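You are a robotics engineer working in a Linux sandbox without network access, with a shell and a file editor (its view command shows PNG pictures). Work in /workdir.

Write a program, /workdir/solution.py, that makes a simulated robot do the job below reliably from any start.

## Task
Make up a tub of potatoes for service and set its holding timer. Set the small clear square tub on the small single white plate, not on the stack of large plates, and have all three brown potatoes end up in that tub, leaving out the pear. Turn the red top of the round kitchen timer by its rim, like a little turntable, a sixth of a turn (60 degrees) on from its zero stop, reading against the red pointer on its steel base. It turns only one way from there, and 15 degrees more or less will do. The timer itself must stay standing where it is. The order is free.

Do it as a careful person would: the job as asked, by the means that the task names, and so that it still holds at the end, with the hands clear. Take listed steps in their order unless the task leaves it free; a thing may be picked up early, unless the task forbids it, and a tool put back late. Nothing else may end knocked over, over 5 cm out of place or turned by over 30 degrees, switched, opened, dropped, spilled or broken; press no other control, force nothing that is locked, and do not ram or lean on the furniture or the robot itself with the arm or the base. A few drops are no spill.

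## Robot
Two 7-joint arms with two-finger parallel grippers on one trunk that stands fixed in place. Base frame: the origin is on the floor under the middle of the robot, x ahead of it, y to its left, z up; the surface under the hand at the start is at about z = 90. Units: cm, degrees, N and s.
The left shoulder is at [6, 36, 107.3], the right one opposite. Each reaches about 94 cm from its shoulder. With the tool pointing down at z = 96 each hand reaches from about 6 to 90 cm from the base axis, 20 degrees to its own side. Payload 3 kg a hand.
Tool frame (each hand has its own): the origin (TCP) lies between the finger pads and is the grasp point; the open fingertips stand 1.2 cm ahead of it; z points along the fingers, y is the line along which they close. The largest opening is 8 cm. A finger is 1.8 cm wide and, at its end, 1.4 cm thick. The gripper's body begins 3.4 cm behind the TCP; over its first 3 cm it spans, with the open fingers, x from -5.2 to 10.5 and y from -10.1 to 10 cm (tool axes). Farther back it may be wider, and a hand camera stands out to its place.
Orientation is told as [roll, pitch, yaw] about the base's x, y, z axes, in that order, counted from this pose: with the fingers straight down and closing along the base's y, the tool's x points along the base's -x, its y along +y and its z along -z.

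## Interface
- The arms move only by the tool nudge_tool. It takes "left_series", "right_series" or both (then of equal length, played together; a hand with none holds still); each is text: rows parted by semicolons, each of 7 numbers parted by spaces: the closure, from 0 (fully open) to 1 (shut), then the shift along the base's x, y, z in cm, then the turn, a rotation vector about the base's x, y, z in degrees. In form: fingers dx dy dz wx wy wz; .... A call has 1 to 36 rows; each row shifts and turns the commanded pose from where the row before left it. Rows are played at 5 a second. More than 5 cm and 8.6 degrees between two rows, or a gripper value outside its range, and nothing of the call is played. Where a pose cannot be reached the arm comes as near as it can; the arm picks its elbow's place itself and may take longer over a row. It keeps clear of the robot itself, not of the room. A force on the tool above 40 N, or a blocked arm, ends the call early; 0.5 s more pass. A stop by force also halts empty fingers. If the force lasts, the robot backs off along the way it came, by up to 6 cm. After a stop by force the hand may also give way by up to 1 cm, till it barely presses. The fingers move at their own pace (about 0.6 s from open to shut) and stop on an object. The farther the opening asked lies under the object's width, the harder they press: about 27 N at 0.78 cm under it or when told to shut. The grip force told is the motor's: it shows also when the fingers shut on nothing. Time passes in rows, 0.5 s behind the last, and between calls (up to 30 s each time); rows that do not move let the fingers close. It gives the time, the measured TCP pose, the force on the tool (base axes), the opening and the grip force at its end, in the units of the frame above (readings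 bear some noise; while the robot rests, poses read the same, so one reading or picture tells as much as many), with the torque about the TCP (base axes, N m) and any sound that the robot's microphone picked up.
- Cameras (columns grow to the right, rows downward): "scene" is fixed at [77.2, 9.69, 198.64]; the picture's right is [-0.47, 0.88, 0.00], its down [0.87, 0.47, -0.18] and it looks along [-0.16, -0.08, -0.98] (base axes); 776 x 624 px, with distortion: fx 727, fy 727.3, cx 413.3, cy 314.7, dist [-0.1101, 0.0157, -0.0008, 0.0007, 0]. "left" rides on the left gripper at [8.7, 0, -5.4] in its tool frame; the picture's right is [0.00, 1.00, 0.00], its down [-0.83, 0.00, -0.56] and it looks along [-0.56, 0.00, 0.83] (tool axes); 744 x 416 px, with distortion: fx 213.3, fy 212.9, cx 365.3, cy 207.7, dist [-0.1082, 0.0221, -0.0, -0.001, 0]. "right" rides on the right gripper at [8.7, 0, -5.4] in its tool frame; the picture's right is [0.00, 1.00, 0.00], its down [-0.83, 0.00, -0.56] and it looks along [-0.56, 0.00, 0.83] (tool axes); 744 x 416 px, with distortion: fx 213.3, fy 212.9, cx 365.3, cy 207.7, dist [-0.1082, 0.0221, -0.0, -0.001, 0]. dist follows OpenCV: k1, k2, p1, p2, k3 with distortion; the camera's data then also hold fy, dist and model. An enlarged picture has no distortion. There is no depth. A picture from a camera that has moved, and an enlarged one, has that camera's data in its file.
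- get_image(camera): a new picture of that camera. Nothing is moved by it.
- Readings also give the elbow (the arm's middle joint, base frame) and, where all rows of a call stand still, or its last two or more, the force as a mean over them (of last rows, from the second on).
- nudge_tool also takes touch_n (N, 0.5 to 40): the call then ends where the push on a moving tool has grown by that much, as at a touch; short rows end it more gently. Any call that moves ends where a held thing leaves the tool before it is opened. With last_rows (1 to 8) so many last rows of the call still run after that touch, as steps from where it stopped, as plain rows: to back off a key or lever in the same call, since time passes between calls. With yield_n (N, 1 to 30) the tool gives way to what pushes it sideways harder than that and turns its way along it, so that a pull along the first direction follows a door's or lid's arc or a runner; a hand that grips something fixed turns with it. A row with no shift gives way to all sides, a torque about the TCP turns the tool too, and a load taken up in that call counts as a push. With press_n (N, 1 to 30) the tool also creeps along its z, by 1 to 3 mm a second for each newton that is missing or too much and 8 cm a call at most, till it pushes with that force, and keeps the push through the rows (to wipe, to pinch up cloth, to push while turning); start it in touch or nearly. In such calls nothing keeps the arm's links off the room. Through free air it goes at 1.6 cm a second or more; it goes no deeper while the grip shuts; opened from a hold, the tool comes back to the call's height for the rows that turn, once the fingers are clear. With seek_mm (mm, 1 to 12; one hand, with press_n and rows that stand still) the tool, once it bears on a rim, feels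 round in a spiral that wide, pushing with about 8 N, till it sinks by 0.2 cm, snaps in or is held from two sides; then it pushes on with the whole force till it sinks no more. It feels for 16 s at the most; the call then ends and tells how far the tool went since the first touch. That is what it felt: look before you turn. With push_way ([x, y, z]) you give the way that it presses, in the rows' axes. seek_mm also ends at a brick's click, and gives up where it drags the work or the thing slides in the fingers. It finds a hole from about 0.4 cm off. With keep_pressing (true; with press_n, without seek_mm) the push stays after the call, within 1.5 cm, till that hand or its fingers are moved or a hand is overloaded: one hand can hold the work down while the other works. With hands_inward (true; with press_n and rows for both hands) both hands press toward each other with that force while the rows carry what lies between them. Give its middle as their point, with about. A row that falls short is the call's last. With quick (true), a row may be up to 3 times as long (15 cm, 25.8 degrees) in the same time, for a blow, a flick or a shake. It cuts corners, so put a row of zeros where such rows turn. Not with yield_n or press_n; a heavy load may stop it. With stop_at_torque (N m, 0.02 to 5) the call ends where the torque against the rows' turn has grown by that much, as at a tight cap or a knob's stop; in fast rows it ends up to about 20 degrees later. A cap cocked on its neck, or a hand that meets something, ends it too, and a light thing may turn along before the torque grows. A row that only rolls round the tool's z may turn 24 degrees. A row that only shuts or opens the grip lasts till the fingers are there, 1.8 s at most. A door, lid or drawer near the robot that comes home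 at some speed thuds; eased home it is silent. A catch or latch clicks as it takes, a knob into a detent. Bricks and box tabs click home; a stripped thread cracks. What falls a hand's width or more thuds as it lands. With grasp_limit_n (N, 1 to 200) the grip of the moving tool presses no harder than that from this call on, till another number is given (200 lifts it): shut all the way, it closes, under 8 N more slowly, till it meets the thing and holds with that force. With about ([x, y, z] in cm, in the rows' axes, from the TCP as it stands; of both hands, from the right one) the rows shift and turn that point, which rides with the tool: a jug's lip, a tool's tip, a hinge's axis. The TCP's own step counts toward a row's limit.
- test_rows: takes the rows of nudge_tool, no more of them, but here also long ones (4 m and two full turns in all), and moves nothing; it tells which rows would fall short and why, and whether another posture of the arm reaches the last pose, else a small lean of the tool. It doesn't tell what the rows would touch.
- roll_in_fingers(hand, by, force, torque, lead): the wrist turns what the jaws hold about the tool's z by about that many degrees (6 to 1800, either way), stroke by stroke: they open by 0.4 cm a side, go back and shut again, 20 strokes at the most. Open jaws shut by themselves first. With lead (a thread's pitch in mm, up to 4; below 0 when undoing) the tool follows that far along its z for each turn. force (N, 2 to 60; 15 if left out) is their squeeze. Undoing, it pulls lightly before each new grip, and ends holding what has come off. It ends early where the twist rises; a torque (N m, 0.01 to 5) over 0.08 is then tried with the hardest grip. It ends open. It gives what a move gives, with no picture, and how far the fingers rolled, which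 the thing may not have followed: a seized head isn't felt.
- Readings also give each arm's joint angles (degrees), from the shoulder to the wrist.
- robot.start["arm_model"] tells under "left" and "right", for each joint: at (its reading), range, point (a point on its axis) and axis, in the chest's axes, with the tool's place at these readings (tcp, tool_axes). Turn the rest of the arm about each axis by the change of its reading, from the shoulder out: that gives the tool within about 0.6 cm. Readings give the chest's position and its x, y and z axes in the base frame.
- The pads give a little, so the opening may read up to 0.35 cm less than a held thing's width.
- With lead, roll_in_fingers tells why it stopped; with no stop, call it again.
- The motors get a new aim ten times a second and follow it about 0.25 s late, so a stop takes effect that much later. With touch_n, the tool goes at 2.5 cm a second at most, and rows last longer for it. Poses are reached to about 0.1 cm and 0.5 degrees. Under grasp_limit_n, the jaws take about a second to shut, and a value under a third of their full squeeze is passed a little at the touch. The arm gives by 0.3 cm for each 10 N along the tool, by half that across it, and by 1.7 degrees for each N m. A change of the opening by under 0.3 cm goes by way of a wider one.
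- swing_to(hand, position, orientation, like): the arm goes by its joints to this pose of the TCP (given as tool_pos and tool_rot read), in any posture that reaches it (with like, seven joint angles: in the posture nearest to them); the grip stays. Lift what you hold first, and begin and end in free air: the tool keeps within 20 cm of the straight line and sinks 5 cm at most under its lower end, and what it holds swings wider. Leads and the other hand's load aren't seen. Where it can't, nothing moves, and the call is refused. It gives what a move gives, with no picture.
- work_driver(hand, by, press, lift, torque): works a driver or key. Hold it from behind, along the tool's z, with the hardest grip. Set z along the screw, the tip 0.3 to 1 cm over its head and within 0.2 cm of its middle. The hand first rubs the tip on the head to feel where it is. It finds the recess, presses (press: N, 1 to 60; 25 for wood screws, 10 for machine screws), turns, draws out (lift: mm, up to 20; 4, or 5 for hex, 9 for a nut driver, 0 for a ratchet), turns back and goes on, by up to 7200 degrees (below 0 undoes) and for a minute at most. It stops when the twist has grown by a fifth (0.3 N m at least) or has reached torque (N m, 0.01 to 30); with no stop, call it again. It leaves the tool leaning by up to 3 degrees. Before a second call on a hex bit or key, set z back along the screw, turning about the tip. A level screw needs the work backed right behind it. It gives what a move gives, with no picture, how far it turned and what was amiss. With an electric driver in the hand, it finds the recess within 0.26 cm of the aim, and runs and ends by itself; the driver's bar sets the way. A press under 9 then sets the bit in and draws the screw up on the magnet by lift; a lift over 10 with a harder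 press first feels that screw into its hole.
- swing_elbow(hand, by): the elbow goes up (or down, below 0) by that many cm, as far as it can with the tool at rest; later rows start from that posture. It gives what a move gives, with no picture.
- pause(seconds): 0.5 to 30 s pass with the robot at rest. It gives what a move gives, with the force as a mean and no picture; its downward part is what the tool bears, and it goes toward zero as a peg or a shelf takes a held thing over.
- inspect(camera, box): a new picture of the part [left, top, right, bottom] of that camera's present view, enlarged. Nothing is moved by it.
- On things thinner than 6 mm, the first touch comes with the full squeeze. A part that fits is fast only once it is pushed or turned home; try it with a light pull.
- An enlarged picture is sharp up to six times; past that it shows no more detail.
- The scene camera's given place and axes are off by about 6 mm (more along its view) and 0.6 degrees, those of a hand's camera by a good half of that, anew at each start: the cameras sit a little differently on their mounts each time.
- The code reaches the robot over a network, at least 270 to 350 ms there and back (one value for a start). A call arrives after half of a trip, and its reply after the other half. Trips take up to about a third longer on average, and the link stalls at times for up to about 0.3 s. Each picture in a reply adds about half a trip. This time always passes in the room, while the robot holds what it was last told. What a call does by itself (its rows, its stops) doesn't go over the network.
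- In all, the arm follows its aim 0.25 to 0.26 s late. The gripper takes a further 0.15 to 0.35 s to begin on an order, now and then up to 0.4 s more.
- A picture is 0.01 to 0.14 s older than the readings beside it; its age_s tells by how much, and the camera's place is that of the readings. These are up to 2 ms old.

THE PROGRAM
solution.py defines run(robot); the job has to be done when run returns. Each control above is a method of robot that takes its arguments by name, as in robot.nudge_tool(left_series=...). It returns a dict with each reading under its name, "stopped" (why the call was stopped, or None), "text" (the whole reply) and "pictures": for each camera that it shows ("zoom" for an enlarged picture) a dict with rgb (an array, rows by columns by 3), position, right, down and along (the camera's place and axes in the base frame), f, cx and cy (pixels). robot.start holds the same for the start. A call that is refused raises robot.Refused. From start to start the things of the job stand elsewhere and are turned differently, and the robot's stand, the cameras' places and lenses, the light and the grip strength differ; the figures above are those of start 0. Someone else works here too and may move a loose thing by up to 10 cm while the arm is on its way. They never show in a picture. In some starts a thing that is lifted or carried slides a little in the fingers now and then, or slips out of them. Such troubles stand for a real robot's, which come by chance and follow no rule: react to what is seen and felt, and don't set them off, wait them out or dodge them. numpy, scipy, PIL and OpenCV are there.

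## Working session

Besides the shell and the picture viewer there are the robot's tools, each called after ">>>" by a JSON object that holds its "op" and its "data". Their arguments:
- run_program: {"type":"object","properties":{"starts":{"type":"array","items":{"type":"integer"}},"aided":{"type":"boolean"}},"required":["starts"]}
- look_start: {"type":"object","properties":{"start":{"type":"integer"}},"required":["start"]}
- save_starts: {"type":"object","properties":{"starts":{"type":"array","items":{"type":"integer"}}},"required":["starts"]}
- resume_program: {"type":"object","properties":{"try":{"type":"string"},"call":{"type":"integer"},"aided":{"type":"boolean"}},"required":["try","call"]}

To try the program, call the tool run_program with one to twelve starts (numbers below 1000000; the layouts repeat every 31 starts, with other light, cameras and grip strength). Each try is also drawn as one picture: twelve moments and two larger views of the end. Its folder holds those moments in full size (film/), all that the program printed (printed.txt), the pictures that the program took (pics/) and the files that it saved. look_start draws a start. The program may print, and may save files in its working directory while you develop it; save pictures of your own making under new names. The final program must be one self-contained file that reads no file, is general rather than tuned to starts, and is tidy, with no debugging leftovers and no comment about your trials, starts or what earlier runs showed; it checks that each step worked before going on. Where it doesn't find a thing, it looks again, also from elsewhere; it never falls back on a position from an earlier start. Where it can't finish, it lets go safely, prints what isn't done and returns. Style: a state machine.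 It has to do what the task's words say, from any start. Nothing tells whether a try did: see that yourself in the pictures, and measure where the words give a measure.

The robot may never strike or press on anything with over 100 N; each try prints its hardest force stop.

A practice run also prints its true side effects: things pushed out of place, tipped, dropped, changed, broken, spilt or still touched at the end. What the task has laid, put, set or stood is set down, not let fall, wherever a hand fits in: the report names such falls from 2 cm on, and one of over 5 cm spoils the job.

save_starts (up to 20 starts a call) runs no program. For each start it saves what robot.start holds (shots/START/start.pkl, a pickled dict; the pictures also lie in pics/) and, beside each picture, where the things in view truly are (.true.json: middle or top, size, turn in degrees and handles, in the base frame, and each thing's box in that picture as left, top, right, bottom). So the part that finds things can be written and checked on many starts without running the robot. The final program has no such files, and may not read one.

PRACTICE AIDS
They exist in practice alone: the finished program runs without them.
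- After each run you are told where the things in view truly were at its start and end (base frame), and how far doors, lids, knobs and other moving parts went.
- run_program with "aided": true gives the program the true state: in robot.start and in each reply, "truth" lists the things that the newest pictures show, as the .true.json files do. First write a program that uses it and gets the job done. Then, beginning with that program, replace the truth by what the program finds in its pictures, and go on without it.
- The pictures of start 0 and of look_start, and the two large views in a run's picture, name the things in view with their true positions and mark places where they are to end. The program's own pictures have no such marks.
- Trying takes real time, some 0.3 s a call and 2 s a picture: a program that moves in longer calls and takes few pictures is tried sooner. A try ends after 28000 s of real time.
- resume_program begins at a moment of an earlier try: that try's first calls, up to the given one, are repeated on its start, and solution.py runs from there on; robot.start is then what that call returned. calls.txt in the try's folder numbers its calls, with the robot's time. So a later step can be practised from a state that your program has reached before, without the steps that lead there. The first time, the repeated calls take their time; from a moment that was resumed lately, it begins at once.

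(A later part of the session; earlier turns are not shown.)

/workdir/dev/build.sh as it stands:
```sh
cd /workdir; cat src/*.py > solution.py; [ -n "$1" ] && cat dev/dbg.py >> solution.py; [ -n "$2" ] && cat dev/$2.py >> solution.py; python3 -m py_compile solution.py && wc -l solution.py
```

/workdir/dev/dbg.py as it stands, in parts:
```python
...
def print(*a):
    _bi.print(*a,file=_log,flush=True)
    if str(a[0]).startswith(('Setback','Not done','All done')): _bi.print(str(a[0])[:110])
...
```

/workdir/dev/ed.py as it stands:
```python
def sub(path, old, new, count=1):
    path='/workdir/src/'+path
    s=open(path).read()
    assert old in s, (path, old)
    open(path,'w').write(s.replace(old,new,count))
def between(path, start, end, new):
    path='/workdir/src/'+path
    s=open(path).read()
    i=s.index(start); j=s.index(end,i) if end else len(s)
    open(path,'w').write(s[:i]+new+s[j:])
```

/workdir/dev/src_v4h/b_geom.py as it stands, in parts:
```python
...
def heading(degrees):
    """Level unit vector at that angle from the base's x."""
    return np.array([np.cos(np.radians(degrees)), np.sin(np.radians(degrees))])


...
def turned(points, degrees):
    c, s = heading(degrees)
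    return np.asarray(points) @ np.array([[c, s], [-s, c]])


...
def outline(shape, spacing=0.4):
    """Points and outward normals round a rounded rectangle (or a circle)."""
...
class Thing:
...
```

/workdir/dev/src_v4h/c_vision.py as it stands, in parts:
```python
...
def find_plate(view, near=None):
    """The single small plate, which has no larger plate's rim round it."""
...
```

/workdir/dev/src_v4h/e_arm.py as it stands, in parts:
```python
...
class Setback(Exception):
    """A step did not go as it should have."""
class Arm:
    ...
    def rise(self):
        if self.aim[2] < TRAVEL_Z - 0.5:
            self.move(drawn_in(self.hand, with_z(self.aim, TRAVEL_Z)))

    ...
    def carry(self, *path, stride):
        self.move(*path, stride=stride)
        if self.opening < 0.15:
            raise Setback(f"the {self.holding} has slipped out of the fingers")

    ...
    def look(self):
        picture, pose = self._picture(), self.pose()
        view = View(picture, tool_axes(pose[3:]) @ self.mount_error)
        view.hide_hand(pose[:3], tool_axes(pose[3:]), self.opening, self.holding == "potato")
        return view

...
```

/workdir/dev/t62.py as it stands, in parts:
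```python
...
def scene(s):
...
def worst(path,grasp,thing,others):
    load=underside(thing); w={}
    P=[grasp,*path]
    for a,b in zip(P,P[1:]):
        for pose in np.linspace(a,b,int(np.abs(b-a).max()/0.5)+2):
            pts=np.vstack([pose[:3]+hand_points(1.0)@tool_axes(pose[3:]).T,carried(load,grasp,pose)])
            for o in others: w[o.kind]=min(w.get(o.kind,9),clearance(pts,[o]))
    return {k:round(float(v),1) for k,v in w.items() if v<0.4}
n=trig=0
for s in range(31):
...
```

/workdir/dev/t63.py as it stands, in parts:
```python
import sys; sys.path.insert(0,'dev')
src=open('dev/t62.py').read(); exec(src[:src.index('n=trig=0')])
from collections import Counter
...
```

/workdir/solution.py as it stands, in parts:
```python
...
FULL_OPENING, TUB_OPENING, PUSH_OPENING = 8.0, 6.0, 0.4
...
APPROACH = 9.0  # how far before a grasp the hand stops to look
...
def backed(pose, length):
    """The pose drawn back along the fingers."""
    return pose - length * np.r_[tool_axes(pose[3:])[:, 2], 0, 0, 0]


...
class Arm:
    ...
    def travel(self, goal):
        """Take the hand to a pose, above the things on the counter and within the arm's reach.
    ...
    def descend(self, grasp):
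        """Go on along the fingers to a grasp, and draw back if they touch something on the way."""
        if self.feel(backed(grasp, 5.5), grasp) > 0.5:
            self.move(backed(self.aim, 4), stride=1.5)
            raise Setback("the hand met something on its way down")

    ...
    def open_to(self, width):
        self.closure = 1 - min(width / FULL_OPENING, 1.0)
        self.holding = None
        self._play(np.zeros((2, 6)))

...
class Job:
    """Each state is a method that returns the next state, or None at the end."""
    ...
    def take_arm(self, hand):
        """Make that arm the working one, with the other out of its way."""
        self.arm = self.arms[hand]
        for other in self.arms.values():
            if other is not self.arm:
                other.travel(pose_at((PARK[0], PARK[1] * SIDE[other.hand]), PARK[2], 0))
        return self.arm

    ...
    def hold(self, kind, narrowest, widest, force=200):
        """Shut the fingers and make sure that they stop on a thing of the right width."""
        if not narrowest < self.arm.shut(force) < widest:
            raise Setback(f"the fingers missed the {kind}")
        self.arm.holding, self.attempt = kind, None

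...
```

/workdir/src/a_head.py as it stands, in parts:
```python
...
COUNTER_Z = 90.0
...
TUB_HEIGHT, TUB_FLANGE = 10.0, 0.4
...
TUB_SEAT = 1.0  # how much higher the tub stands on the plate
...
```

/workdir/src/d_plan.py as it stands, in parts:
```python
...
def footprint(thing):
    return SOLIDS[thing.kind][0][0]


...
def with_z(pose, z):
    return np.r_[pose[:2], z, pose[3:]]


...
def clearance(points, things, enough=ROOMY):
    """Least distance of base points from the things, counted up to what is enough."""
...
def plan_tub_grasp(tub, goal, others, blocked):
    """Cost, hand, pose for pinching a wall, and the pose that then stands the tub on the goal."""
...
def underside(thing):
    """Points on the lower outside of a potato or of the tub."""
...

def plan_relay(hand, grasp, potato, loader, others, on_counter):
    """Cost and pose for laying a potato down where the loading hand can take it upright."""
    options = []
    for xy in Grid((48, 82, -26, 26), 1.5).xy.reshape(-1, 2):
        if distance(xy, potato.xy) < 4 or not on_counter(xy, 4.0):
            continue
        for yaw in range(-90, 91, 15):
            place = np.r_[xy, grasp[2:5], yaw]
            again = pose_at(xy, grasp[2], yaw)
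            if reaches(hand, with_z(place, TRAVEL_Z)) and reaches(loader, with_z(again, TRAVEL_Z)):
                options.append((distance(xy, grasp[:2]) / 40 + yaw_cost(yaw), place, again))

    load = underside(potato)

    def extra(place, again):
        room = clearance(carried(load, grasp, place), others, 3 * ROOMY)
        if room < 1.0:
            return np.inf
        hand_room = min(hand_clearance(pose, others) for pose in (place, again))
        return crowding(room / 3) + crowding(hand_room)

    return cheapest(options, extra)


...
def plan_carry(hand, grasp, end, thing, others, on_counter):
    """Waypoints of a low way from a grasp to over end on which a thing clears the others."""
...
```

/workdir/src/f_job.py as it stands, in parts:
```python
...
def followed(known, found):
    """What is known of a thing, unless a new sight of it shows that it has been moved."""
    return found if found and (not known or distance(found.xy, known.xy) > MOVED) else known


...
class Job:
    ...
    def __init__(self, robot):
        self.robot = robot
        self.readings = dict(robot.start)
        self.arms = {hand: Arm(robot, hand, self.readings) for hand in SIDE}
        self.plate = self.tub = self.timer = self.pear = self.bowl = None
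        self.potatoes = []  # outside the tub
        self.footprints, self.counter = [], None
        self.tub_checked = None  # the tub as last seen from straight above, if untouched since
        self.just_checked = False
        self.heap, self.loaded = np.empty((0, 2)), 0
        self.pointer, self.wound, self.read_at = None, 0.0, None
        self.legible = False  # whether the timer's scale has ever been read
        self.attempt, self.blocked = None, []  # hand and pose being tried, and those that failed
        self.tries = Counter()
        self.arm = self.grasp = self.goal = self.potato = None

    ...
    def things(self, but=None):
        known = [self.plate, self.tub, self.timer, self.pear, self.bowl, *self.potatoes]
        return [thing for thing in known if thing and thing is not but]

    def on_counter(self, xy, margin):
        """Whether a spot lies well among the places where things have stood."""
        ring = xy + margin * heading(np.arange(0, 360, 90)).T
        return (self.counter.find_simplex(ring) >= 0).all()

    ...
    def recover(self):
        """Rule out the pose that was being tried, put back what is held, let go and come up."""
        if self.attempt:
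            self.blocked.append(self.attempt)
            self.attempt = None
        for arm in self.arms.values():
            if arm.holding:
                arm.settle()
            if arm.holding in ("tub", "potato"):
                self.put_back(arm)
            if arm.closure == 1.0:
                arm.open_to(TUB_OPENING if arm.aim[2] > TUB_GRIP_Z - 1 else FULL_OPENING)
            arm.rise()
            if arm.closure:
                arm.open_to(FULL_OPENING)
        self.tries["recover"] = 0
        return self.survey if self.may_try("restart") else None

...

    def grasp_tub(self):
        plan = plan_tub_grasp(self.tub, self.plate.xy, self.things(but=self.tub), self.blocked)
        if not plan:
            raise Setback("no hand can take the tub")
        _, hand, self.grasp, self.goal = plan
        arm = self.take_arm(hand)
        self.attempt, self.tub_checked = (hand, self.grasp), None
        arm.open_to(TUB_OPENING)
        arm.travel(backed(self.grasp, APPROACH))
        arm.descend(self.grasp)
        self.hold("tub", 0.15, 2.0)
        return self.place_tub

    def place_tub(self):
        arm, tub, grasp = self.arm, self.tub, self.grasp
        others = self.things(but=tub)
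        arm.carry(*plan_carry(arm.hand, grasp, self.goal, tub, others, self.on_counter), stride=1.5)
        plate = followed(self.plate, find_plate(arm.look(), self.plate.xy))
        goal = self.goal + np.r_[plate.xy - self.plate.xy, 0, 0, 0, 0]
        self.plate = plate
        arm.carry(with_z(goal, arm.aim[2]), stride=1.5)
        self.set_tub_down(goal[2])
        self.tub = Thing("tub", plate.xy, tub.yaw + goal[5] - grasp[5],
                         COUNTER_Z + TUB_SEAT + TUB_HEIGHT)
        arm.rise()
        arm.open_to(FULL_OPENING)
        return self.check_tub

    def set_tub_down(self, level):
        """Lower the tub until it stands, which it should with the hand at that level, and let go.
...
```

```bash
cd /workdir; python3 - <<'E'
import sys; sys.path.insert(0,'dev')
from ed import *
sub('d_plan.py','''def plan_relay(''','''def spots_nearer(tub, others, on_counter):
    """Free places for the tub on the counter, a little nearer to the robot."""
    column = np.vstack([underside(tub) + (0, 0, lift) for lift in (0, 2, 4)])
    shifts = [length * heading(way) for length, way in product((6, 9), (210, 180, 240, 150))]
    return [tub.xy + shift for shift in shifts
            if on_counter(tub.xy + shift, 5.0) and clearance(column + (*shift, 0), others) > 0.8]


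def plan_relay(''')
between('f_job.py','    def grasp_tub(self):','        _, hand, self.grasp, self.goal = plan','''    def grasp_tub(self):
        """Take the tub for the plate or, if no hand reaches both, for a free spot on the way."""
        others = self.things(but=self.tub)
        for spot in (self.plate.xy, *spots_nearer(self.tub, others, self.on_counter)):
            plan = plan_tub_grasp(self.tub, spot, others, self.blocked)
            if plan:
                break
        else:
            raise Setback("no hand can take the tub")
''')
sub('f_job.py','''        _, hand, self.grasp, self.goal = plan
''','''        self.spot, (_, hand, self.grasp, self.goal) = spot, plan
''')
between('f_job.py','    def place_tub(self):','        arm.rise()','''    def place_tub(self):
        arm, tub, grasp, goal, spot = self.arm, self.tub, self.grasp, self.goal, self.spot
        others = self.things(but=tub)
        arm.carry(*plan_carry(arm.hand, grasp, goal, tub, others, self.on_counter), stride=1.5)
        if spot is self.plate.xy:
            self.plate = followed(self.plate, find_plate(arm.look(), spot))
            goal, spot = goal + np.r_[self.plate.xy - spot, 0, 0, 0, 0], self.plate.xy
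        arm.carry(with_z(goal, arm.aim[2]), stride=1.5)
        self.set_tub_down(goal[2])
        self.tub = Thing("tub", spot, tub.yaw + goal[5] - grasp[5],
                         COUNTER_Z + TUB_SEAT + TUB_HEIGHT)
''')
sub('f_job.py','self.arm = self.grasp = self.goal = self.potato = None','self.arm = self.grasp = self.goal = self.spot = self.potato = None')
E
sed -n '/def grasp_tub/,/def set_tub_down/p' src/f_job.py
cat > dev/t64.py <<'E'
import sys; sys.path.insert(0,'dev')
src=open('dev/t62.py').read(); exec(src[:src.index('n=trig=0')])
for s,moves in((6,[(10,60)]),(27,[(7.5,45),(7.5,60),(10,60),(10,75)]),(28,[(7.5,45),(7.5,60)])):
    T=scene(s); tub0=[t for t in T if t.kind=='tub'][0]; plate=[t for t in T if t.kind=='plate'][0]
    oth=[t for t in T if t is not tub0]
    for r,a in moves:
        tub=replace(tub0,xy=tub0.xy+r*heading(a))
        D=Delaunay(np.vstack([t.xy+0.7*turned(outline(footprint(t),2.0)[0],t.yaw) for t in T+[tub] if t.kind!='bowl']))
        on=lambda xy,m:(D.find_simplex(xy+m*heading(np.arange(0,360,90)).T)>=0).all()
        sp=spots_nearer(tub,oth,on)
        for spot in sp:
            pl=plan_tub_grasp(tub,spot,oth,[])
            if pl: break
        else: print(s,r,a,'none',len(sp)); continue
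        path=plan_carry(pl[1],pl[2],pl[3],tub,oth,on)
        t2=replace(tub,xy=spot,yaw=tub.yaw+pl[3][5]-pl[2][5]); p2=plan_tub_grasp(t2,plate.xy,oth,[])
        print(s,tub.xy.round(1),'->',spot.round(1),pl[1],pl[2].round(0),worst(path+[pl[3]],pl[2],tub,oth),'then',p2 and p2[1])
E
python3 dev/t64.py
```

```text
    def grasp_tub(self):
        """Take the tub for the plate or, if no hand reaches both, for a free spot on the way."""
        others = self.things(but=self.tub)
        for spot in (self.plate.xy, *spots_nearer(self.tub, others, self.on_counter)):
            plan = plan_tub_grasp(self.tub, spot, others, self.blocked)
            if plan:
                break
        else:
            raise Setback("no hand can take the tub")
        self.spot, (_, hand, self.grasp, self.goal) = spot, plan
        arm = self.take_arm(hand)
        self.attempt, self.tub_checked = (hand, self.grasp), None
        arm.open_to(TUB_OPENING)
        arm.travel(backed(self.grasp, APPROACH))
        arm.descend(self.grasp)
        self.hold("tub", 0.15, 2.0)
        return self.place_tub

    def place_tub(self):
        arm, tub, grasp, goal, spot = self.arm, self.tub, self.grasp, self.goal, self.spot
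        others = self.things(but=tub)
        arm.carry(*plan_carry(arm.hand, grasp, goal, tub, others, self.on_counter), stride=1.5)
        if spot is self.plate.xy:
            self.plate = followed(self.plate, find_plate(arm.look(), spot))
            goal, spot = goal + np.r_[self.plate.xy - spot, 0, 0, 0, 0], self.plate.xy
        arm.carry(with_z(goal, arm.aim[2]), stride=1.5)
        self.set_tub_down(goal[2])
        self.tub = Thing("tub", spot, tub.yaw + goal[5] - grasp[5],
                         COUNTER_Z + TUB_SEAT + TUB_HEIGHT)
        arm.rise()
        arm.open_to(FULL_OPENING)
        return self.check_tub

    def set_tub_down(self, level):
6 [81.   1.7] -> [75.8 -1.3] left [ 74.   2.  98.   5.   0. -90.] {} then right
27 [81.3  3.3] -> [76.1  0.3] left [ 74.   3.  98.   5.   0. -90.] {} then right
27 [79.8  4.5] -> [74.6  1.5] left [ 73.   4.  98.   5.   0. -90.] {} then right
27 [81.   6.7] -> [78.   1.5] left [ 74.   7.  98.   5.   0. -90.] {} then right
27 [78.6  7.7] -> [75.6  2.5] left [79. 14. 98. -5.  0.  0.] {'potato': 0.2, 'timer': 0.2} then right
28 [81.3  3.3] -> [76.1  0.3] left [ 74.   3.  98.   5.   0. -90.] {} then right
28 [79.8  4.5] -> [74.6  1.5] left [ 73.   4.  98.   5.   0. -90.] {} then right
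```

```bash
cd /workdir; cat > dev/far.py <<'E'


# ---- development only: first stand the tub far out, where only the left hand reaches it
_grasp_tub = Job.grasp_tub
def _far(self):
    if getattr(self, 'went', False) or self.plate.xy[0] < 72:
        return _grasp_tub(self)
    self.went = True
    spot = np.array([81.2, self.tub.xy[1] + (5.3 if self.tub.xy[1] > -4 else 8.7)])
    plan = plan_tub_grasp(self.tub, spot, self.things(but=self.tub), [])
    print('PRELUDE', spot, plan)
    self.spot, (_, hand, self.grasp, self.goal) = spot, plan
    arm = self.take_arm(hand)
    self.tub_checked = None
    arm.open_to(TUB_OPENING); arm.travel(backed(self.grasp, APPROACH)); arm.descend(self.grasp)
    self.hold("tub", 0.15, 2.0)
    self.place_tub()
    return self.survey
Job.grasp_tub = _far
E
bash dev/build.sh dbg far; python3 -c "print([s for s in range(3371,3410) if s%31 in (6,27,28)])"
```

```text
1552 solution.py
[3375, 3376, 3385, 3406, 3407]
```

>>> {"op": "run_program", "data": {"starts": [3361,3375,3376,3385], "aided": true}}

```text
start 3361: the program ran to its end; ended at 381 s after 163 calls; force stops 0; side effects: none; picture: runs/027_start3361/film.png
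truly, at the start (base frame, cm): clear tub middle [65.5, -4.1, 95.0], turned -89.0 degrees; side plate middle [64.0, -26.0, 91.0], turned 180.0 degrees; potato middle [74.0, 13.0, 92.6], turned 180.0 degrees; potato middle [60.0, 23.9, 92.6], turned 104.0 degrees; potato middle [72.0, 27.0, 92.6], turned 180.0 degrees; dial middle [57.5, 12.6, 94.8], turned to 0.0 degrees (shut 0.0, open 355.0); pear middle [60.0, 37.0, 94.9], turned 180.0 degrees; kitchen timer middle [57.5, 12.6, 91.7], turned -123.0 degrees
truly, at the end (base frame, cm): clear tub middle [64.3, -26.1, 96.2], turned -91.0 degrees; side plate middle [64.0, -26.1, 91.0], turned -180.0 degrees; potato middle [65.5, -28.2, 94.2], turned -139.0 degrees; potato middle [65.0, -26.5, 98.8], turned -136.0 degrees; potato middle [62.5, -23.1, 94.5], turned -146.0 degrees; dial middle [57.5, 12.5, 94.8], turned to 62.5 degrees (shut 0.0, open 355.0); kitchen timer middle [57.5, 12.5, 91.7], turned -124.0 degrees; pear middle [60.0, 37.0, 94.9], turned 180.0 degrees; washing up bowl middle [94.0, -19.0, 97.5], turned -90.0 degrees
truly, parts that move: dial turns from 0 (shut) to 355 (open) degrees: 0 at the start, 0 to 64.6 on the way, 62.5 at the end; left clean ware counter sliding door slides from 0 (shut) to 590 (open) mm: 0 at the start, 0 to 0 on the way, 0 at the end
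All done.

start 3375: the program ran to its end; ended at 545 s after 225 calls; force stops 0; side effects: none; picture: runs/027_start3375/film.png
truly, at the start (base frame, cm): clear tub middle [76.0, -2.0, 95.0], turned 180.0 degrees; side plate middle [74.0, -21.0, 91.0], turned 180.0 degrees; potato middle [80.0, 18.1, 92.6], turned -27.0 degrees; potato middle [67.7, 28.5, 92.6], turned -69.0 degrees; potato middle [82.0, 32.0, 92.6], turned 180.0 degrees; dial middle [68.0, 12.3, 94.8], turned to 0.0 degrees (shut 0.0, open 355.0); kitchen timer middle [68.0, 12.3, 91.7], turned 109.0 degrees; pear middle [70.0, 42.0, 94.9], turned 180.0 degrees
truly, at the end (base frame, cm): clear tub middle [74.1, -21.6, 96.2], turned 179.0 degrees; side plate middle [74.0, -21.1, 91.0], turned 179.0 degrees; potato middle [76.4, -19.5, 94.2], turned -24.0 degrees; potato middle [75.0, -25.2, 95.9], turned 6.0 degrees; potato middle [70.1, -19.6, 96.1], turned -106.0 degrees; dial middle [67.8, 12.2, 94.8], turned to 57.8 degrees (shut 0.0, open 355.0); kitchen timer middle [67.8, 12.2, 91.7], turned 104.0 degrees; pear middle [70.0, 42.0, 94.9], turned 180.0 degrees
truly, parts that move: dial turns from 0 (shut) to 355 (open) degrees: 0 at the start, 0 to 60.2 on the way, 57.8 at the end; left clean ware counter sliding door slides from 0 (shut) to 590 (open) mm: 0 at the start, 0 to 0 on the way, 0 at the end
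Setback: the hand met something on its way down
All done.

start 3376: the program ran to its end; ended at 460 s after 187 calls; force stops 0; side effects: none; picture: runs/027_start3376/film.png
truly, at the start (base frame, cm): clear tub middle [76.0, -2.0, 95.0], turned 180.0 degrees; side plate middle [74.0, -21.0, 91.0], turned 180.0 degrees; potato middle [78.8, 15.7, 92.6], turned 151.0 degrees; potato middle [66.8, 30.0, 92.6], turned -13.0 degrees; potato middle [82.0, 32.0, 92.6], turned 180.0 degrees; dial middle [66.3, 12.1, 94.8], turned to 0.0 degrees (shut 0.0, open 355.0); pear middle [70.0, 42.0, 94.9], turned 180.0 degrees; kitchen timer middle [66.3, 12.1, 91.7], turned -20.0 degrees
truly, at the end (base frame, cm): clear tub middle [74.0, -21.7, 96.2], turned 175.0 degrees; side plate middle [73.9, -21.1, 91.0], turned 179.0 degrees; potato middle [71.6, -22.9, 94.2], turned 135.0 degrees; potato middle [74.0, -22.9, 98.8], turned -59.0 degrees; potato middle [76.7, -20.3, 94.5], turned 122.0 degrees; dial middle [66.4, 11.9, 94.8], turned to 58.9 degrees (shut 0.0, open 355.0); kitchen timer middle [66.4, 11.9, 91.7], turned -24.0 degrees; pear middle [70.0, 42.0, 94.9], turned 180.0 degrees
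truly, parts that move: dial turns from 0 (shut) to 355 (open) degrees: 0 at the start, 0 to 61.1 on the way, 58.9 at the end; left clean ware counter sliding door slides from 0 (shut) to 590 (open) mm: 0 at the start, 0 to 0 on the way, 0 at the end
All done.

start 3385: the program ran to its end; ended at 891 s after 380 calls; force stops 0; side effects: none; picture: runs/027_start3385/film.png
truly, at the start (base frame, cm): clear tub middle [76.0, -7.0, 95.0], turned -180.0 degrees; side plate middle [74.0, -26.0, 91.0], turned -180.0 degrees; potato middle [81.2, 14.0, 92.6], turned -1.0 degrees; potato middle [67.4, 24.5, 92.6], turned 88.0 degrees; potato middle [82.0, 27.0, 92.6], turned -180.0 degrees; dial middle [68.7, 9.9, 94.8], turned to 0.0 degrees (shut 0.0, open 355.0); pear middle [70.0, 37.0, 94.9], turned 180.0 degrees
truly, at the end (base frame, cm): clear tub middle [82.6, 0.0, 95.0], turned -179.0 degrees; side plate middle [74.0, -26.0, 91.0], turned -180.0 degrees; potato middle [81.2, 14.0, 92.6], turned -1.0 degrees; potato middle [67.4, 24.5, 92.6], turned 88.0 degrees; potato middle [80.8, 29.4, 92.6], turned 173.0 degrees; dial middle [68.7, 9.7, 94.8], turned to 61.5 degrees (shut 0.0, open 355.0); pear middle [70.0, 37.0, 94.9], turned 180.0 degrees; kitchen timer middle [68.7, 9.7, 91.7], turned 159.0 degrees
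truly, parts that move: dial turns from 0 (shut) to 355 (open) degrees: 0 at the start, 0 to 63.6 on the way, 61.5 at the end; left clean ware counter sliding door slides from 0 (shut) to 590 (open) mm: 0 at the start, 0 to 0 on the way, 0 at the end
Setback: the fingers missed the tub
Setback: no hand can take the tub
Setback: no hand can take the tub
Setback: no hand can take the tub
Setback: no hand can take the tub
Setback: no hand can take the tub
Setback: no hand can take the tub
Setback: no hand can take the tub
Setback: there is no room to pass the potato on
Setback: there is no room to pass the potato on
Setback: there is no room to pass the potato on
Setback: there is no room to pass the potato on
Setback: there is no room to pass the potato on
Setback: there is no room to pass the potato on
Setback: there is no room to pass the potato on
Setback: there is no room to pass the potato on
Setback: there is no room to pass the potato on
Setback: there is no room to pass the potato on
Setback: there is no room to pass the potato on
Setback: there is no room to pass the potato on
Setback: there is no room to pass the potato on
Setback: there is no room to pass the potato on
Setback: there is no room to pass the potato on
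Setback: there is no room to pass the potato on
Setback: there is no room to pass the potato on
Setback: there is no room to pass the potato on
Setback: there is no room to pass the potato on
Setback: there is no room to pass the potato on
Not done: the tub is not on the small plate; not all potatoes are seen to be in the tub
```

```bash
cd /workdir; cp dev/solution_v4h.py solution.py; bash dev/ev.sh 027 | head -40; cat dev/lg.sh; grep -n "PRELUDE" -A3 runs/027_start3385/log.txt | head; bash dev/lg.sh 027_start3385 1 70 | cut -c1-260
```

```text
== 027_start3361 timer 0.2 63.5 heaps 1:47 2:96 3:114
   [161] decide All done.
== 027_start3375 timer 0.2 59.0 heaps 1:48 2:84 3:136
   [33] grasp_tub Setback: the hand met something on its way down
   [223] decide All done.
== 027_start3376 timer -0.2 59.8 heaps 1:49 2:90 3:113
   [185] decide All done.
== 027_start3385 timer 0.0 62.5 heaps
   [13] grasp_tub Setback: the fingers missed the tub
   [23] grasp_tub Setback: no hand can take the tub
   [26] grasp_tub Setback: no hand can take the tub
   [26] grasp_tub Setback: no hand can take the tub
   [26] grasp_tub Setback: no hand can take the tub
   [26] grasp_tub Setback: no hand can take the tub
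   [26] grasp_tub Setback: no hand can take the tub
   [26] grasp_tub Setback: no hand can take the tub
   [46] relay_potato Setback: there is no room to pass the potato on
   [61] relay_potato Setback: there is no room to pass the potato on
   [76] relay_potato Setback: there is no room to pass the potato on
   [91] relay_potato Setback: there is no room to pass the potato on
   [106] relay_potato Setback: there is no room to pass the potato on
   [121] relay_potato Setback: there is no room to pass the potato on
   [136] relay_potato Setback: there is no room to pass the potato on
   [151] relay_potato Setback: there is no room to pass the potato on
   [166] relay_potato Setback: there is no room to pass the potato on
   [181] relay_potato Setback: there is no room to pass the potato on
   [196] relay_potato Setback: there is no room to pass the potato on
   [211] relay_potato Setback: there is no room to pass the potato on
   [226] relay_potato Setback: there is no room to pass the potato on
   [241] relay_potato Setback: there is no room to pass the potato on
   [256] relay_potato Setback: there is no room to pass the potato on
   [271] relay_potato Setback: there is no room to pass the potato on
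   [286] relay_potato Setback: there is no room to pass the potato on
   [301] relay_potato Setback: there is no room to pass the potato on
   [316] relay_potato Setback: there is no room to pass the potato on
   [331] relay_potato Setback: there is no room to pass the potato on
   [378] decide Not done: the tub is not on the small plate; not all potatoes are seen to be in the tub
# compact log of a run: dev/lg.sh run from to (call numbers)
python3 - "$@" <<'P'
import sys,re,os
d=sys.argv[1]; a=int(sys.argv[2]) if len(sys.argv)>2 else 0; b=int(sys.argv[3]) if len(sys.argv)>3 else 10**9
n=0; last=None
f=f'/workdir/runs/{d}/log.txt'
for l in open(f if os.path.exists(f) else f'/workdir/runs/{d}/printed.txt'):
    m=re.match(r'\s+\[(\d+)\]',l)
    if m: n=int(m.group(1))
    if not a<=n<=b or 'cpu' in l or 'STATE decide' in l: continue
    l=l.strip().replace(', ',',')
    if ' image ' in l:
        items=l.split()[3:]
        new=[i for i in items if not last or i not in last]; last=items
        l=' '.join(l.split()[:3]+new)
    l=re.sub(r'stopped in row (\d+).*as much as was asked.*',r'TOUCH r\1',l)
    l=re.sub(r' T\[[^\]]*\]','',l) if '-T' not in sys.argv else l
    print(l[:250])
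P
17:PRELUDE [81.2    1.625] (np.float64(0.9179548816568046), 'left', array([ 68.8  ,  -7.075,  98.   ,   5.   ,   0.   , -90.   ]), array([ 74.   ,   1.625,  99.   ,   5.   ,   0.   , -90.   ]))
18-   [8] t22.4 r [53.93, -40.22, 117.93] [0.1, 0.0, 0.0] F[0.4, 0.2, -0.4] T[0.0, -0.04, 0.01] w7.99 q0,-15,-5   
19-   [9] t24.0 l [54.1, 40.07, 118.1] [0.0, 0.0, 0.0] F[0.1, -0.6, 0.4] T[0.01, -0.02, -0.01] w6.0 q-1,-14,-4   
20-   [10] t28.4 l [68.09, -7.08, 107.73] [4.9, -0.2, -90.0] F[0.2, -1.1, 0.3] T[-0.01, 0.03, 0.02] w6.0 q25,39,17   
[1] t2.9 r [56.94,-20.13,120.09] [0.0,0.1,0.0] F[0.8,-0.2,0.2] w7.99 q12,-5,5
[2] t4.9 l [56.9,22.08,120.05] [0.0,0.0,0.0] F[0.1,0.0,-0.4] w8.01 q7,-6,7
[3] image left tub[76.0,-7.0,95.0]y-180.0t0 plate[74.0,-26.0,91.0]y-180.0t0 potato[81.2,14.0,92.6]y-1.0t0 potato[67.4,24.5,92.6]y88.0t0 potato[82.0,27.0,92.6]y-180.0t0 dial[68.7,9.9,94.8]y0.0t pear[70.0,37.0,94.9]y180.0t0 timer[68.7,9.9,91.7]y161.0t0
[4] image right
STATE check_tub | loaded 0 heap 0 | plate(73.9,-26.4,0,q0.95) tub(76.0,-7.2,0,q0.95) timer(68.4,9.9,134,q0.96) pear(69.3,36.7,-147,q0.62) bowl(104.7,-19.3,0,q0.42) potato(67.2,24.4,75,q0.97) potato(81.2,26.9,-172,q0.94) potato(80.8,14.0,172,q0.94)
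[5] t14.6 l [54.08,40.08,118.12] [-0.1,0.0,0.0] F[0.3,0.1,0.4] w8.01 q-1,-14,-4
[6] t17.4 r [76.03,-8.62,109.15] [0.0,0.0,0.0] F[-0.4,-1.2,0.3] w7.99 q18,43,6
[7] image right
STATE grasp_tub | loaded 0 heap 0 | plate(73.9,-26.4,0,q0.95) tub(76.0,-7.1,0,q0.83) timer(68.4,9.9,134,q0.96) pear(69.3,36.7,-147,q0.62) bowl(104.7,-19.3,0,q0.42) potato(67.2,24.4,75,q0.97) potato(81.2,26.9,-172,q0.94) potato(80.8,14.0,172,q0.94)
PRELUDE [81.2    1.625] (np.float64(0.9179548816568046),'left',array([ 68.8  , -7.075, 98.   ,  5.   ,  0.   ,-90.   ]),array([ 74.   ,  1.625, 99.   ,  5.   ,  0.   ,-90.   ]))
[8] t22.4 r [53.93,-40.22,117.93] [0.1,0.0,0.0] F[0.4,0.2,-0.4] w7.99 q0,-15,-5
[9] t24.0 l [54.1,40.07,118.1] [0.0,0.0,0.0] F[0.1,-0.6,0.4] w6.0 q-1,-14,-4
[10] t28.4 l [68.09,-7.08,107.73] [4.9,-0.2,-90.0] F[0.2,-1.1,0.3] w6.0 q25,39,17
[11] t30.0 l [67.98,-7.11,106.8] [5.0,-0.3,-89.8] F[1.0,-0.6,-0.6] w6.0 q25,39,17 {'touch_n': 4.0}
[12] t35.0 l [68.68,-7.12,97.97] [5.0,-0.2,-89.8] F[-0.3,-0.2,0.4] w6.0 q24,43,16 {'touch_n': 4.0}
[13] t37.0 l [68.67,-7.12,97.97] [4.9,-0.3,-89.8] F[0.6,0.6,-0.3] w0.0 q24,43,16 {'grasp_limit_n': 200}
Setback: the fingers missed the tub
STATE recover | loaded 0 heap 0 | plate(73.9,-26.4,0,q0.95) tub(76.0,-7.1,0,q0.83) timer(68.4,9.9,134,q0.96) pear(69.3,36.7,-147,q0.62) bowl(104.7,-19.3,0,q0.42) potato(67.2,24.4,75,q0.97) potato(81.2,26.9,-172,q0.94) potato(80.8,14.0,172,q0.94)
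[14] t38.9 l [68.67,-7.12,97.97] [4.9,-0.3,-89.8] F[0.0,-0.3,-0.2] w5.98 q24,43,16
[15] t40.7 l [68.69,-7.09,107.95] [4.9,-0.3,-89.9] F[-0.1,-0.7,0.3] w5.98 q25,41,16
[16] t42.3 l [68.7,-7.08,107.93] [4.9,-0.3,-89.8] F[-0.5,-1.1,0.2] w7.96 q25,41,16
[17] t43.5 r [53.95,-40.2,117.92] [0.0,0.0,0.0] F[1.2,0.6,-0.1] w7.99 q0,-14,-5
STATE survey | loaded 0 heap 0 | plate(73.9,-26.4,0,q0.95) tub(76.0,-7.1,0,q0.83)
[18] t47.1 l [56.73,22.04,119.81] [-0.1,-0.2,0.1] F[0.4,-0.1,-0.4] w7.96 q12,-7,4
[19] t49.5 r [56.98,-20.04,120.11] [-0.1,0.1,0.0] F[0.3,-0.3,-0.6] w7.99 q9,-5,8
[20] image left tub[82.6,0.0,95.0]y-179.0t0
[21] image right
STATE check_tub | loaded 0 heap 0 | plate(73.9,-26.4,0,q0.95) tub(82.5,-0.3,1,q0.91) timer(68.4,9.9,131,q0.97) pear(69.3,36.7,-147,q0.61) bowl(104.7,-19.3,0,q0.42) potato(67.2,24.4,76,q0.96) potato(80.8,14.0,171,q0.93) potato(81.2,26.9,-173,q0.93)
[22] t54.7 l [53.84,40.04,117.92] [-0.1,-0.2,0.0] F[-0.7,-0.1,0.0] w7.96 q3,-15,-7
[23] t57.5 r [74.42,-5.6,109.23] [0.0,0.0,0.0] F[-0.8,-0.1,-0.1] w7.99 q18,42,10
[24] image right
STATE grasp_tub | loaded 0 heap 0 | plate(73.9,-26.4,0,q0.95) tub(82.8,-0.2,0,q0.89) timer(68.4,9.9,131,q0.97) pear(69.3,36.7,-147,q0.61) bowl(104.7,-19.3,0,q0.42) potato(67.2,24.4,76,q0.96) potato(80.8,14.0,171,q0.93) potato(81.2,26.9,-173,q0.93)
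Setback: no hand can take the tub
STATE recover | loaded 0 heap 0 | plate(73.9,-26.4,0,q0.95) tub(82.8,-0.2,0,q0.89) timer(68.4,9.9,131,q0.97) pear(69.3,36.7,-147,q0.61) bowl(104.7,-19.3,0,q0.42) potato(67.2,24.4,76,q0.96) potato(80.8,14.0,171,q0.93) potato(81.2,26.9,-173,q0.93)
STATE survey | loaded 0 heap 0 | plate(73.9,-26.4,0,q0.95) tub(82.8,-0.2,0,q0.89)
[25] t61.4 r [57.11,-20.1,120.04] [0.1,0.0,0.0] F[0.9,0.0,-0.3] w7.99 q8,-5,8
[26] t63.8 l [56.83,22.13,119.81] [0.1,-0.2,0.0] F[0.3,-0.6,0.2] w7.96 q11,-7,4
[27] image left
[28] image right
STATE grasp_tub | loaded 0 heap 0 | plate(73.9,-26.4,0,q0.95) tub(82.8,-0.2,0,q0.89) timer(68.4,9.9,124,q0.96) pear(69.3,36.7,-148,q0.61) bowl(104.7,-19.3,0,q0.42) potato(67.2,24.4,76,q0.95) potato(80.9,14.0,171,q0.93) potato(81.2,26.9,-172,q0.92)
Setback: no hand can take the tub
STATE recover | loaded 0 heap 0 | plate(73.9,-26.4,0,q0.95) tub(82.8,-0.2,0,q0.89) timer(68.4,9.9,124,q0.96) pear(69.3,36.7,-148,q0.61) bowl(104.7,-19.3,0,q0.42) potato(67.2,24.4,76,q0.95) potato(80.9,14.0,171,q0.93) potato(81.2,26.9,-172,q0.92)
STATE survey | loaded 0 heap 0 | plate(73.9,-26.4,0,q0.95) tub(82.8,-0.2,0,q0.89)
[29] image left
[30] image right
STATE grasp_tub | loaded 0 heap 0 | plate(73.9,-26.4,0,q0.95) tub(82.8,-0.2,0,q0.89) timer(68.4,9.9,122,q0.96) pear(69.3,36.7,-147,q0.62) bowl(104.7,-19.3,0,q0.42) potato(67.2,24.4,76,q0.95) potato(80.8,14.0,171,q0.93) potato(81.2,27.0,-172,q0.92)
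Setback: no hand can take the tub
STATE recover | loaded 0 heap 0 | plate(73.9,-26.4,0,q0.95) tub(82.8,-0.2,0,q0.89) timer(68.4,9.9,122,q0.96) pear(69.3,36.7,-147,q0.62) bowl(104.7,-19.3,0,q0.42) potato(67.2,24.4,76,q0.95) potato(80.8,14.0,171,q0.93) potato(81.2,27.0,-172,q0.92)
STATE survey | loaded 0 heap 0 | plate(73.9,-26.4,0,q0.95) tub(82.8,-0.2,0,q0.89)
[31] image left
[32] image right
STATE grasp_tub | loaded 0 heap 0 | plate(73.9,-26.4,0,q0.95) tub(82.8,-0.2,0,q0.89) timer(68.4,9.9,126,q0.96) pear(69.3,36.7,-147,q0.61) bowl(104.7,-19.3,0,q0.42) potato(67.2,24.4,76,q0.95) potato(80.8,14.0,171,q0.93) potato(81.2,27.0,-172,q0.92)
Setback: no hand can take the tub
STATE recover | loaded 0 heap 0 | plate(73.9,-26.4,0,q0.95) tub(82.8,-0.2,0,q0.89) timer(68.4,9.9,126,q0.96) pear(69.3,36.7,-147,q0.61) bowl(104.7,-19.3,0,q0.42) potato(67.2,24.4,76,q0.95) potato(80.8,14.0,171,q0.93) potato(81.2,27.0,-172,q0.92)
STATE survey | loaded 0 heap 0 | plate(73.9,-26.4,0,q0.95) tub(82.8,-0.2,0,q0.89)
[33] image left
[34] image right
STATE grasp_tub | loaded 0 heap 0 | plate(73.9,-26.4,0,q0.95) tub(82.8,-0.2,0,q0.89) timer(68.4,9.9,129,q0.96) pear(69.3,36.7,-147,q0.61) bowl(104.7,-19.3,0,q0.42) potato(67.2,24.4,76,q0.95) potato(80.8,14.0,171,q0.93) potato(81.2,26.9,-172,q0.92)
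Setback: no hand can take the tub
STATE recover | loaded 0 heap 0 | plate(73.9,-26.4,0,q0.95) tub(82.8,-0.2,0,q0.89) timer(68.4,9.9,129,q0.96) pear(69.3,36.7,-147,q0.61) bowl(104.7,-19.3,0,q0.42) potato(67.2,24.4,76,q0.95) potato(80.8,14.0,171,q0.93) potato(81.2,26.9,-172,q0.92)
STATE survey | loaded 0 heap 0 | plate(73.9,-26.4,0,q0.95) tub(82.8,-0.2,0,q0.89)
[35] image left
[36] image right
STATE grasp_tub | loaded 0 heap 0 | plate(73.9,-26.4,0,q0.95) tub(82.8,-0.2,0,q0.89) timer(68.4,9.9,127,q0.96) pear(69.3,36.7,-147,q0.61) bowl(104.7,-19.3,0,q0.42) potato(67.2,24.4,76,q0.95) potato(80.9,14.0,171,q0.93) potato(81.2,26.9,-172,q0.92)
Setback: no hand can take the tub
STATE recover | loaded 0 heap 0 | plate(73.9,-26.4,0,q0.95) tub(82.8,-0.2,0,q0.89) timer(68.4,9.9,127,q0.96) pear(69.3,36.7,-147,q0.61) bowl(104.7,-19.3,0,q0.42) potato(67.2,24.4,76,q0.95) potato(80.9,14.0,171,q0.93) potato(81.2,26.9,-172,q0.92)
STATE survey | loaded 0 heap 0 | plate(73.9,-26.4,0,q0.95) tub(82.8,-0.2,0,q0.89)
[37] image left
[38] image right
STATE grasp_tub | loaded 0 heap 0 | plate(73.9,-26.4,0,q0.95) tub(82.8,-0.2,0,q0.89) timer(68.4,9.9,128,q0.96) pear(69.3,36.7,-147,q0.61) bowl(104.7,-19.3,0,q0.42) potato(67.2,24.4,76,q0.95) potato(80.8,14.0,171,q0.93) potato(81.2,26.9,-172,q0.92)
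Setback: no hand can take the tub
STATE recover | loaded 0 heap 0 | plate(73.9,-26.4,0,q0.95) tub(82.8,-0.2,0,q0.89) timer(68.4,9.9,128,q0.96) pear(69.3,36.7,-147,q0.61) bowl(104.7,-19.3,0,q0.42) potato(67.2,24.4,76,q0.95) potato(80.8,14.0,171,q0.93) potato(81.2,26.9,-172,q0.92)
STATE survey | loaded 0 heap 0 | plate(73.9,-26.4,0,q0.95) tub(82.8,-0.2,0,q0.89)
[39] image left
[40] image right
STATE grasp_potato | loaded 0 heap 0 | plate(73.9,-26.4,0,q0.95) tub(82.8,-0.2,0,q0.89) timer(68.4,9.9,125,q0.96) pear(69.3,36.7,-148,q0.61) bowl(104.7,-19.3,0,q0.42) potato(67.2,24.4,76,q0.95) potato(80.8,14.0,171,q0.93) potato(81.2,27.0,-172,q0.92)
[41] t88.2 r [54.08,-40.09,117.99] [0.1,0.0,0.0] F[0.1,0.9,-0.3] w7.99 q-0,-14,-4
[42] t91.2 l [80.94,27.16,108.0] [-0.1,0.2,7.7] F[0.4,-0.5,0.6] w7.96 q6,43,0
[43] t94.8 l [81.07,27.05,101.57] [0.0,0.2,7.7] F[0.5,0.0,-0.9] w7.96 q6,43,0 {'touch_n': 4.0}
[44] image left
[45] t101.4 l [81.62,27.27,92.58] [0.0,0.3,6.1] F[-0.4,-0.5,0.5] w7.96 q6,48,1 {'touch_n': 4.0}
[46] t103.5 l [81.62,27.26,92.62] [0.0,0.3,5.7] F[-0.1,0.5,0.5] w6.26 q6,48,1 {'grasp_limit_n': 200}
STATE relay_potato | loaded 0 heap 0 | plate(73.9,-26.4,0,q0.95) tub(82.8,-0.2,0,q0.89) timer(68.4,9.9,125,q0.96) pear(69.3,36.7,-148,q0.61) bowl(104.7,-19.3,0,q0.42) potato(81.8,27.1,-174,q0.94) potato(80.8,14.0,171,q0.93) potato(67.2,24.4,76,q0.95)
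Setback: there is no room to pass the potato on
STATE recover | loaded 0 heap 0 | plate(73.9,-26.4,0,q0.95) tub(82.8,-0.2,0,q0.89) timer(68.4,9.9,125,q0.96) pear(69.3,36.7,-148,q0.61) bowl(104.7,-19.3,0,q0.42) potato(81.8,27.1,-174,q0.94) potato(80.8,14.0,171,q0.93) potato(67.2,24.4,76,q0.95)
[47] t105.3 l [81.62,27.26,92.62] [0.0,0.3,5.7] F[-0.3,-0.4,0.1] w6.26 q6,48,1
[48] t106.3 l [81.59,27.24,93.51] [0.0,0.3,5.7] F[0.4,-0.3,-1.9] w6.26 q6,48,1
[49] t108.1 l [81.63,27.22,92.61] [0.0,0.2,5.7] F[0.2,0.7,0.6] w6.26 q6,48,1 {'touch_n': 2.5} TOUCH r5
[50] t109.8 l [81.58,27.16,92.62] [0.0,0.2,5.7] F[-0.8,0.6,-0.1] w7.99 q6,48,1
[51] t111.9 l [81.14,27.25,107.85] [-0.1,0.0,5.7] F[-0.5,0.2,-0.7] w7.99 q6,44,1
STATE survey | loaded 0 heap 0 | plate(73.9,-26.4,0,q0.95) tub(82.8,-0.2,0,q0.89)
[52] t115.0 l [56.97,21.74,119.81] [-0.3,-0.3,0.3] F[-1.0,0.9,-0.4] w7.99 q11,-6,5
[53] t117.4 r [57.04,-20.05,120.1] [-0.1,0.0,0.0] F[1.2,0.4,0.1] w7.99 q8,-5,9
[54] image left potato[81.5,27.2,92.6]y172.0t0
[55] image right
STATE grasp_potato | loaded 0 heap 0 | plate(73.9,-26.4,0,q0.95) tub(82.8,-0.2,0,q0.89) timer(68.4,9.9,135,q0.96) pear(69.4,36.7,-146,q0.61) bowl(104.7,-19.3,0,q0.42) potato(67.2,24.4,76,q0.97) potato(80.7,27.2,-180,q0.93) potato(80.8,14.0,171,q0.92)
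[56] t126.1 r [54.03,-40.04,118.03] [0.1,0.0,0.0] F[0.3,-0.6,0.0] w7.99 q-0,-14,-4
[57] t129.1 l [80.68,27.27,107.88] [-0.3,-0.2,0.3] F[0.6,0.4,-0.3] w7.99 q6,42,1
[58] t132.8 l [80.65,27.1,101.76] [-0.3,-0.2,0.3] F[0.2,0.1,-0.2] w7.99 q6,42,1 {'touch_n': 4.0}
[59] image left
[60] t139.3 l [81.26,27.37,92.64] [-0.3,-0.1,-1.2] F[0.7,-0.5,0.9] w7.99 q6,47,1 {'touch_n': 4.0}
[61] t141.7 l [81.26,27.36,92.61] [-0.2,-0.1,-1.6] F[0.2,-0.8,-1.0] w6.29 q6,47,1 {'grasp_limit_n': 200}
STATE relay_potato | loaded 0 heap 0 | plate(73.9,-26.4,0,q0.95) tub(82.8,-0.2,0,q0.89) timer(68.4,9.9,135,q0.96) pear(69.4,36.7,-146,q0.61) bowl(104.7,-19.3,0,q0.42) potato(81.3,27.3,178,q0.95) potato(80.8,14.0,171,q0.92) potato(67.2,24.4,76,q0.97)
Setback: there is no room to pass the potato on
STATE recover | loaded 0 heap 0 | plate(73.9,-26.4,0,q0.95) tub(82.8,-0.2,0,q0.89) timer(68.4,9.9,135,q0.96) pear(69.4,36.7,-146,q0.61) bowl(104.7,-19.3,0,q0.42) potato(81.3,27.3,178,q0.95) potato(80.8,14.0,171,q0.92) potato(67.2,24.4,76,q0.97)
[62] t143.3 l [81.26,27.36,92.61] [-0.2,-0.1,-1.6] F[1.2,-0.7,0.0] w6.29 q6,47,1
[63] t144.4 l [81.23,27.36,93.61] [-0.2,-0.1,-1.6] F[-0.6,0.6,-2.5] w6.29 q6,46,1
[64] t146.2 l [81.21,27.35,92.64] [-0.2,-0.1,-1.6] F[-1.0,-0.4,0.0] w6.29 q6,47,1 {'touch_n': 2.5} TOUCH r5
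[65] t147.8 l [81.21,27.35,92.64] [-0.2,-0.1,-1.6] F[-0.1,0.3,1.2] w7.99 q6,47,1
[66] t150.0 l [81.16,27.31,107.85] [-0.2,-0.1,-1.6] F[0.7,1.1,-0.1] w7.99 q6,44,1
STATE survey | loaded 0 heap 0 | plate(73.9,-26.4,0,q0.95) tub(82.8,-0.2,0,q0.89)
[67] t153.0 l [57.08,22.01,119.87] [0.2,-0.4,0.0] F[0.2,-0.3,0.3] w7.99 q10,-6,5
[68] t155.4 r [56.98,-19.98,120.07] [-0.1,0.0,0.0] F[0.0,0.1,-0.3] w7.99 q8,-5,9
[69] image left potato[81.5,27.3,92.6]y173.0t0
[70] image right
STATE grasp_potato | loaded 0 heap 0 | plate(73.9,-26.4,0,q0.95) tub(82.8,-0.2,0,q0.89) timer(68.4,9.9,131,q0.96) pear(69.3,36.7,-147,q0.62) bowl(104.7,-19.3,0,q0.42) potato(67.2,24.4,76,q0.96) potato(80.7,27.3,-179,q0.93) potato(80.8,14.0,171,q0.93)
```

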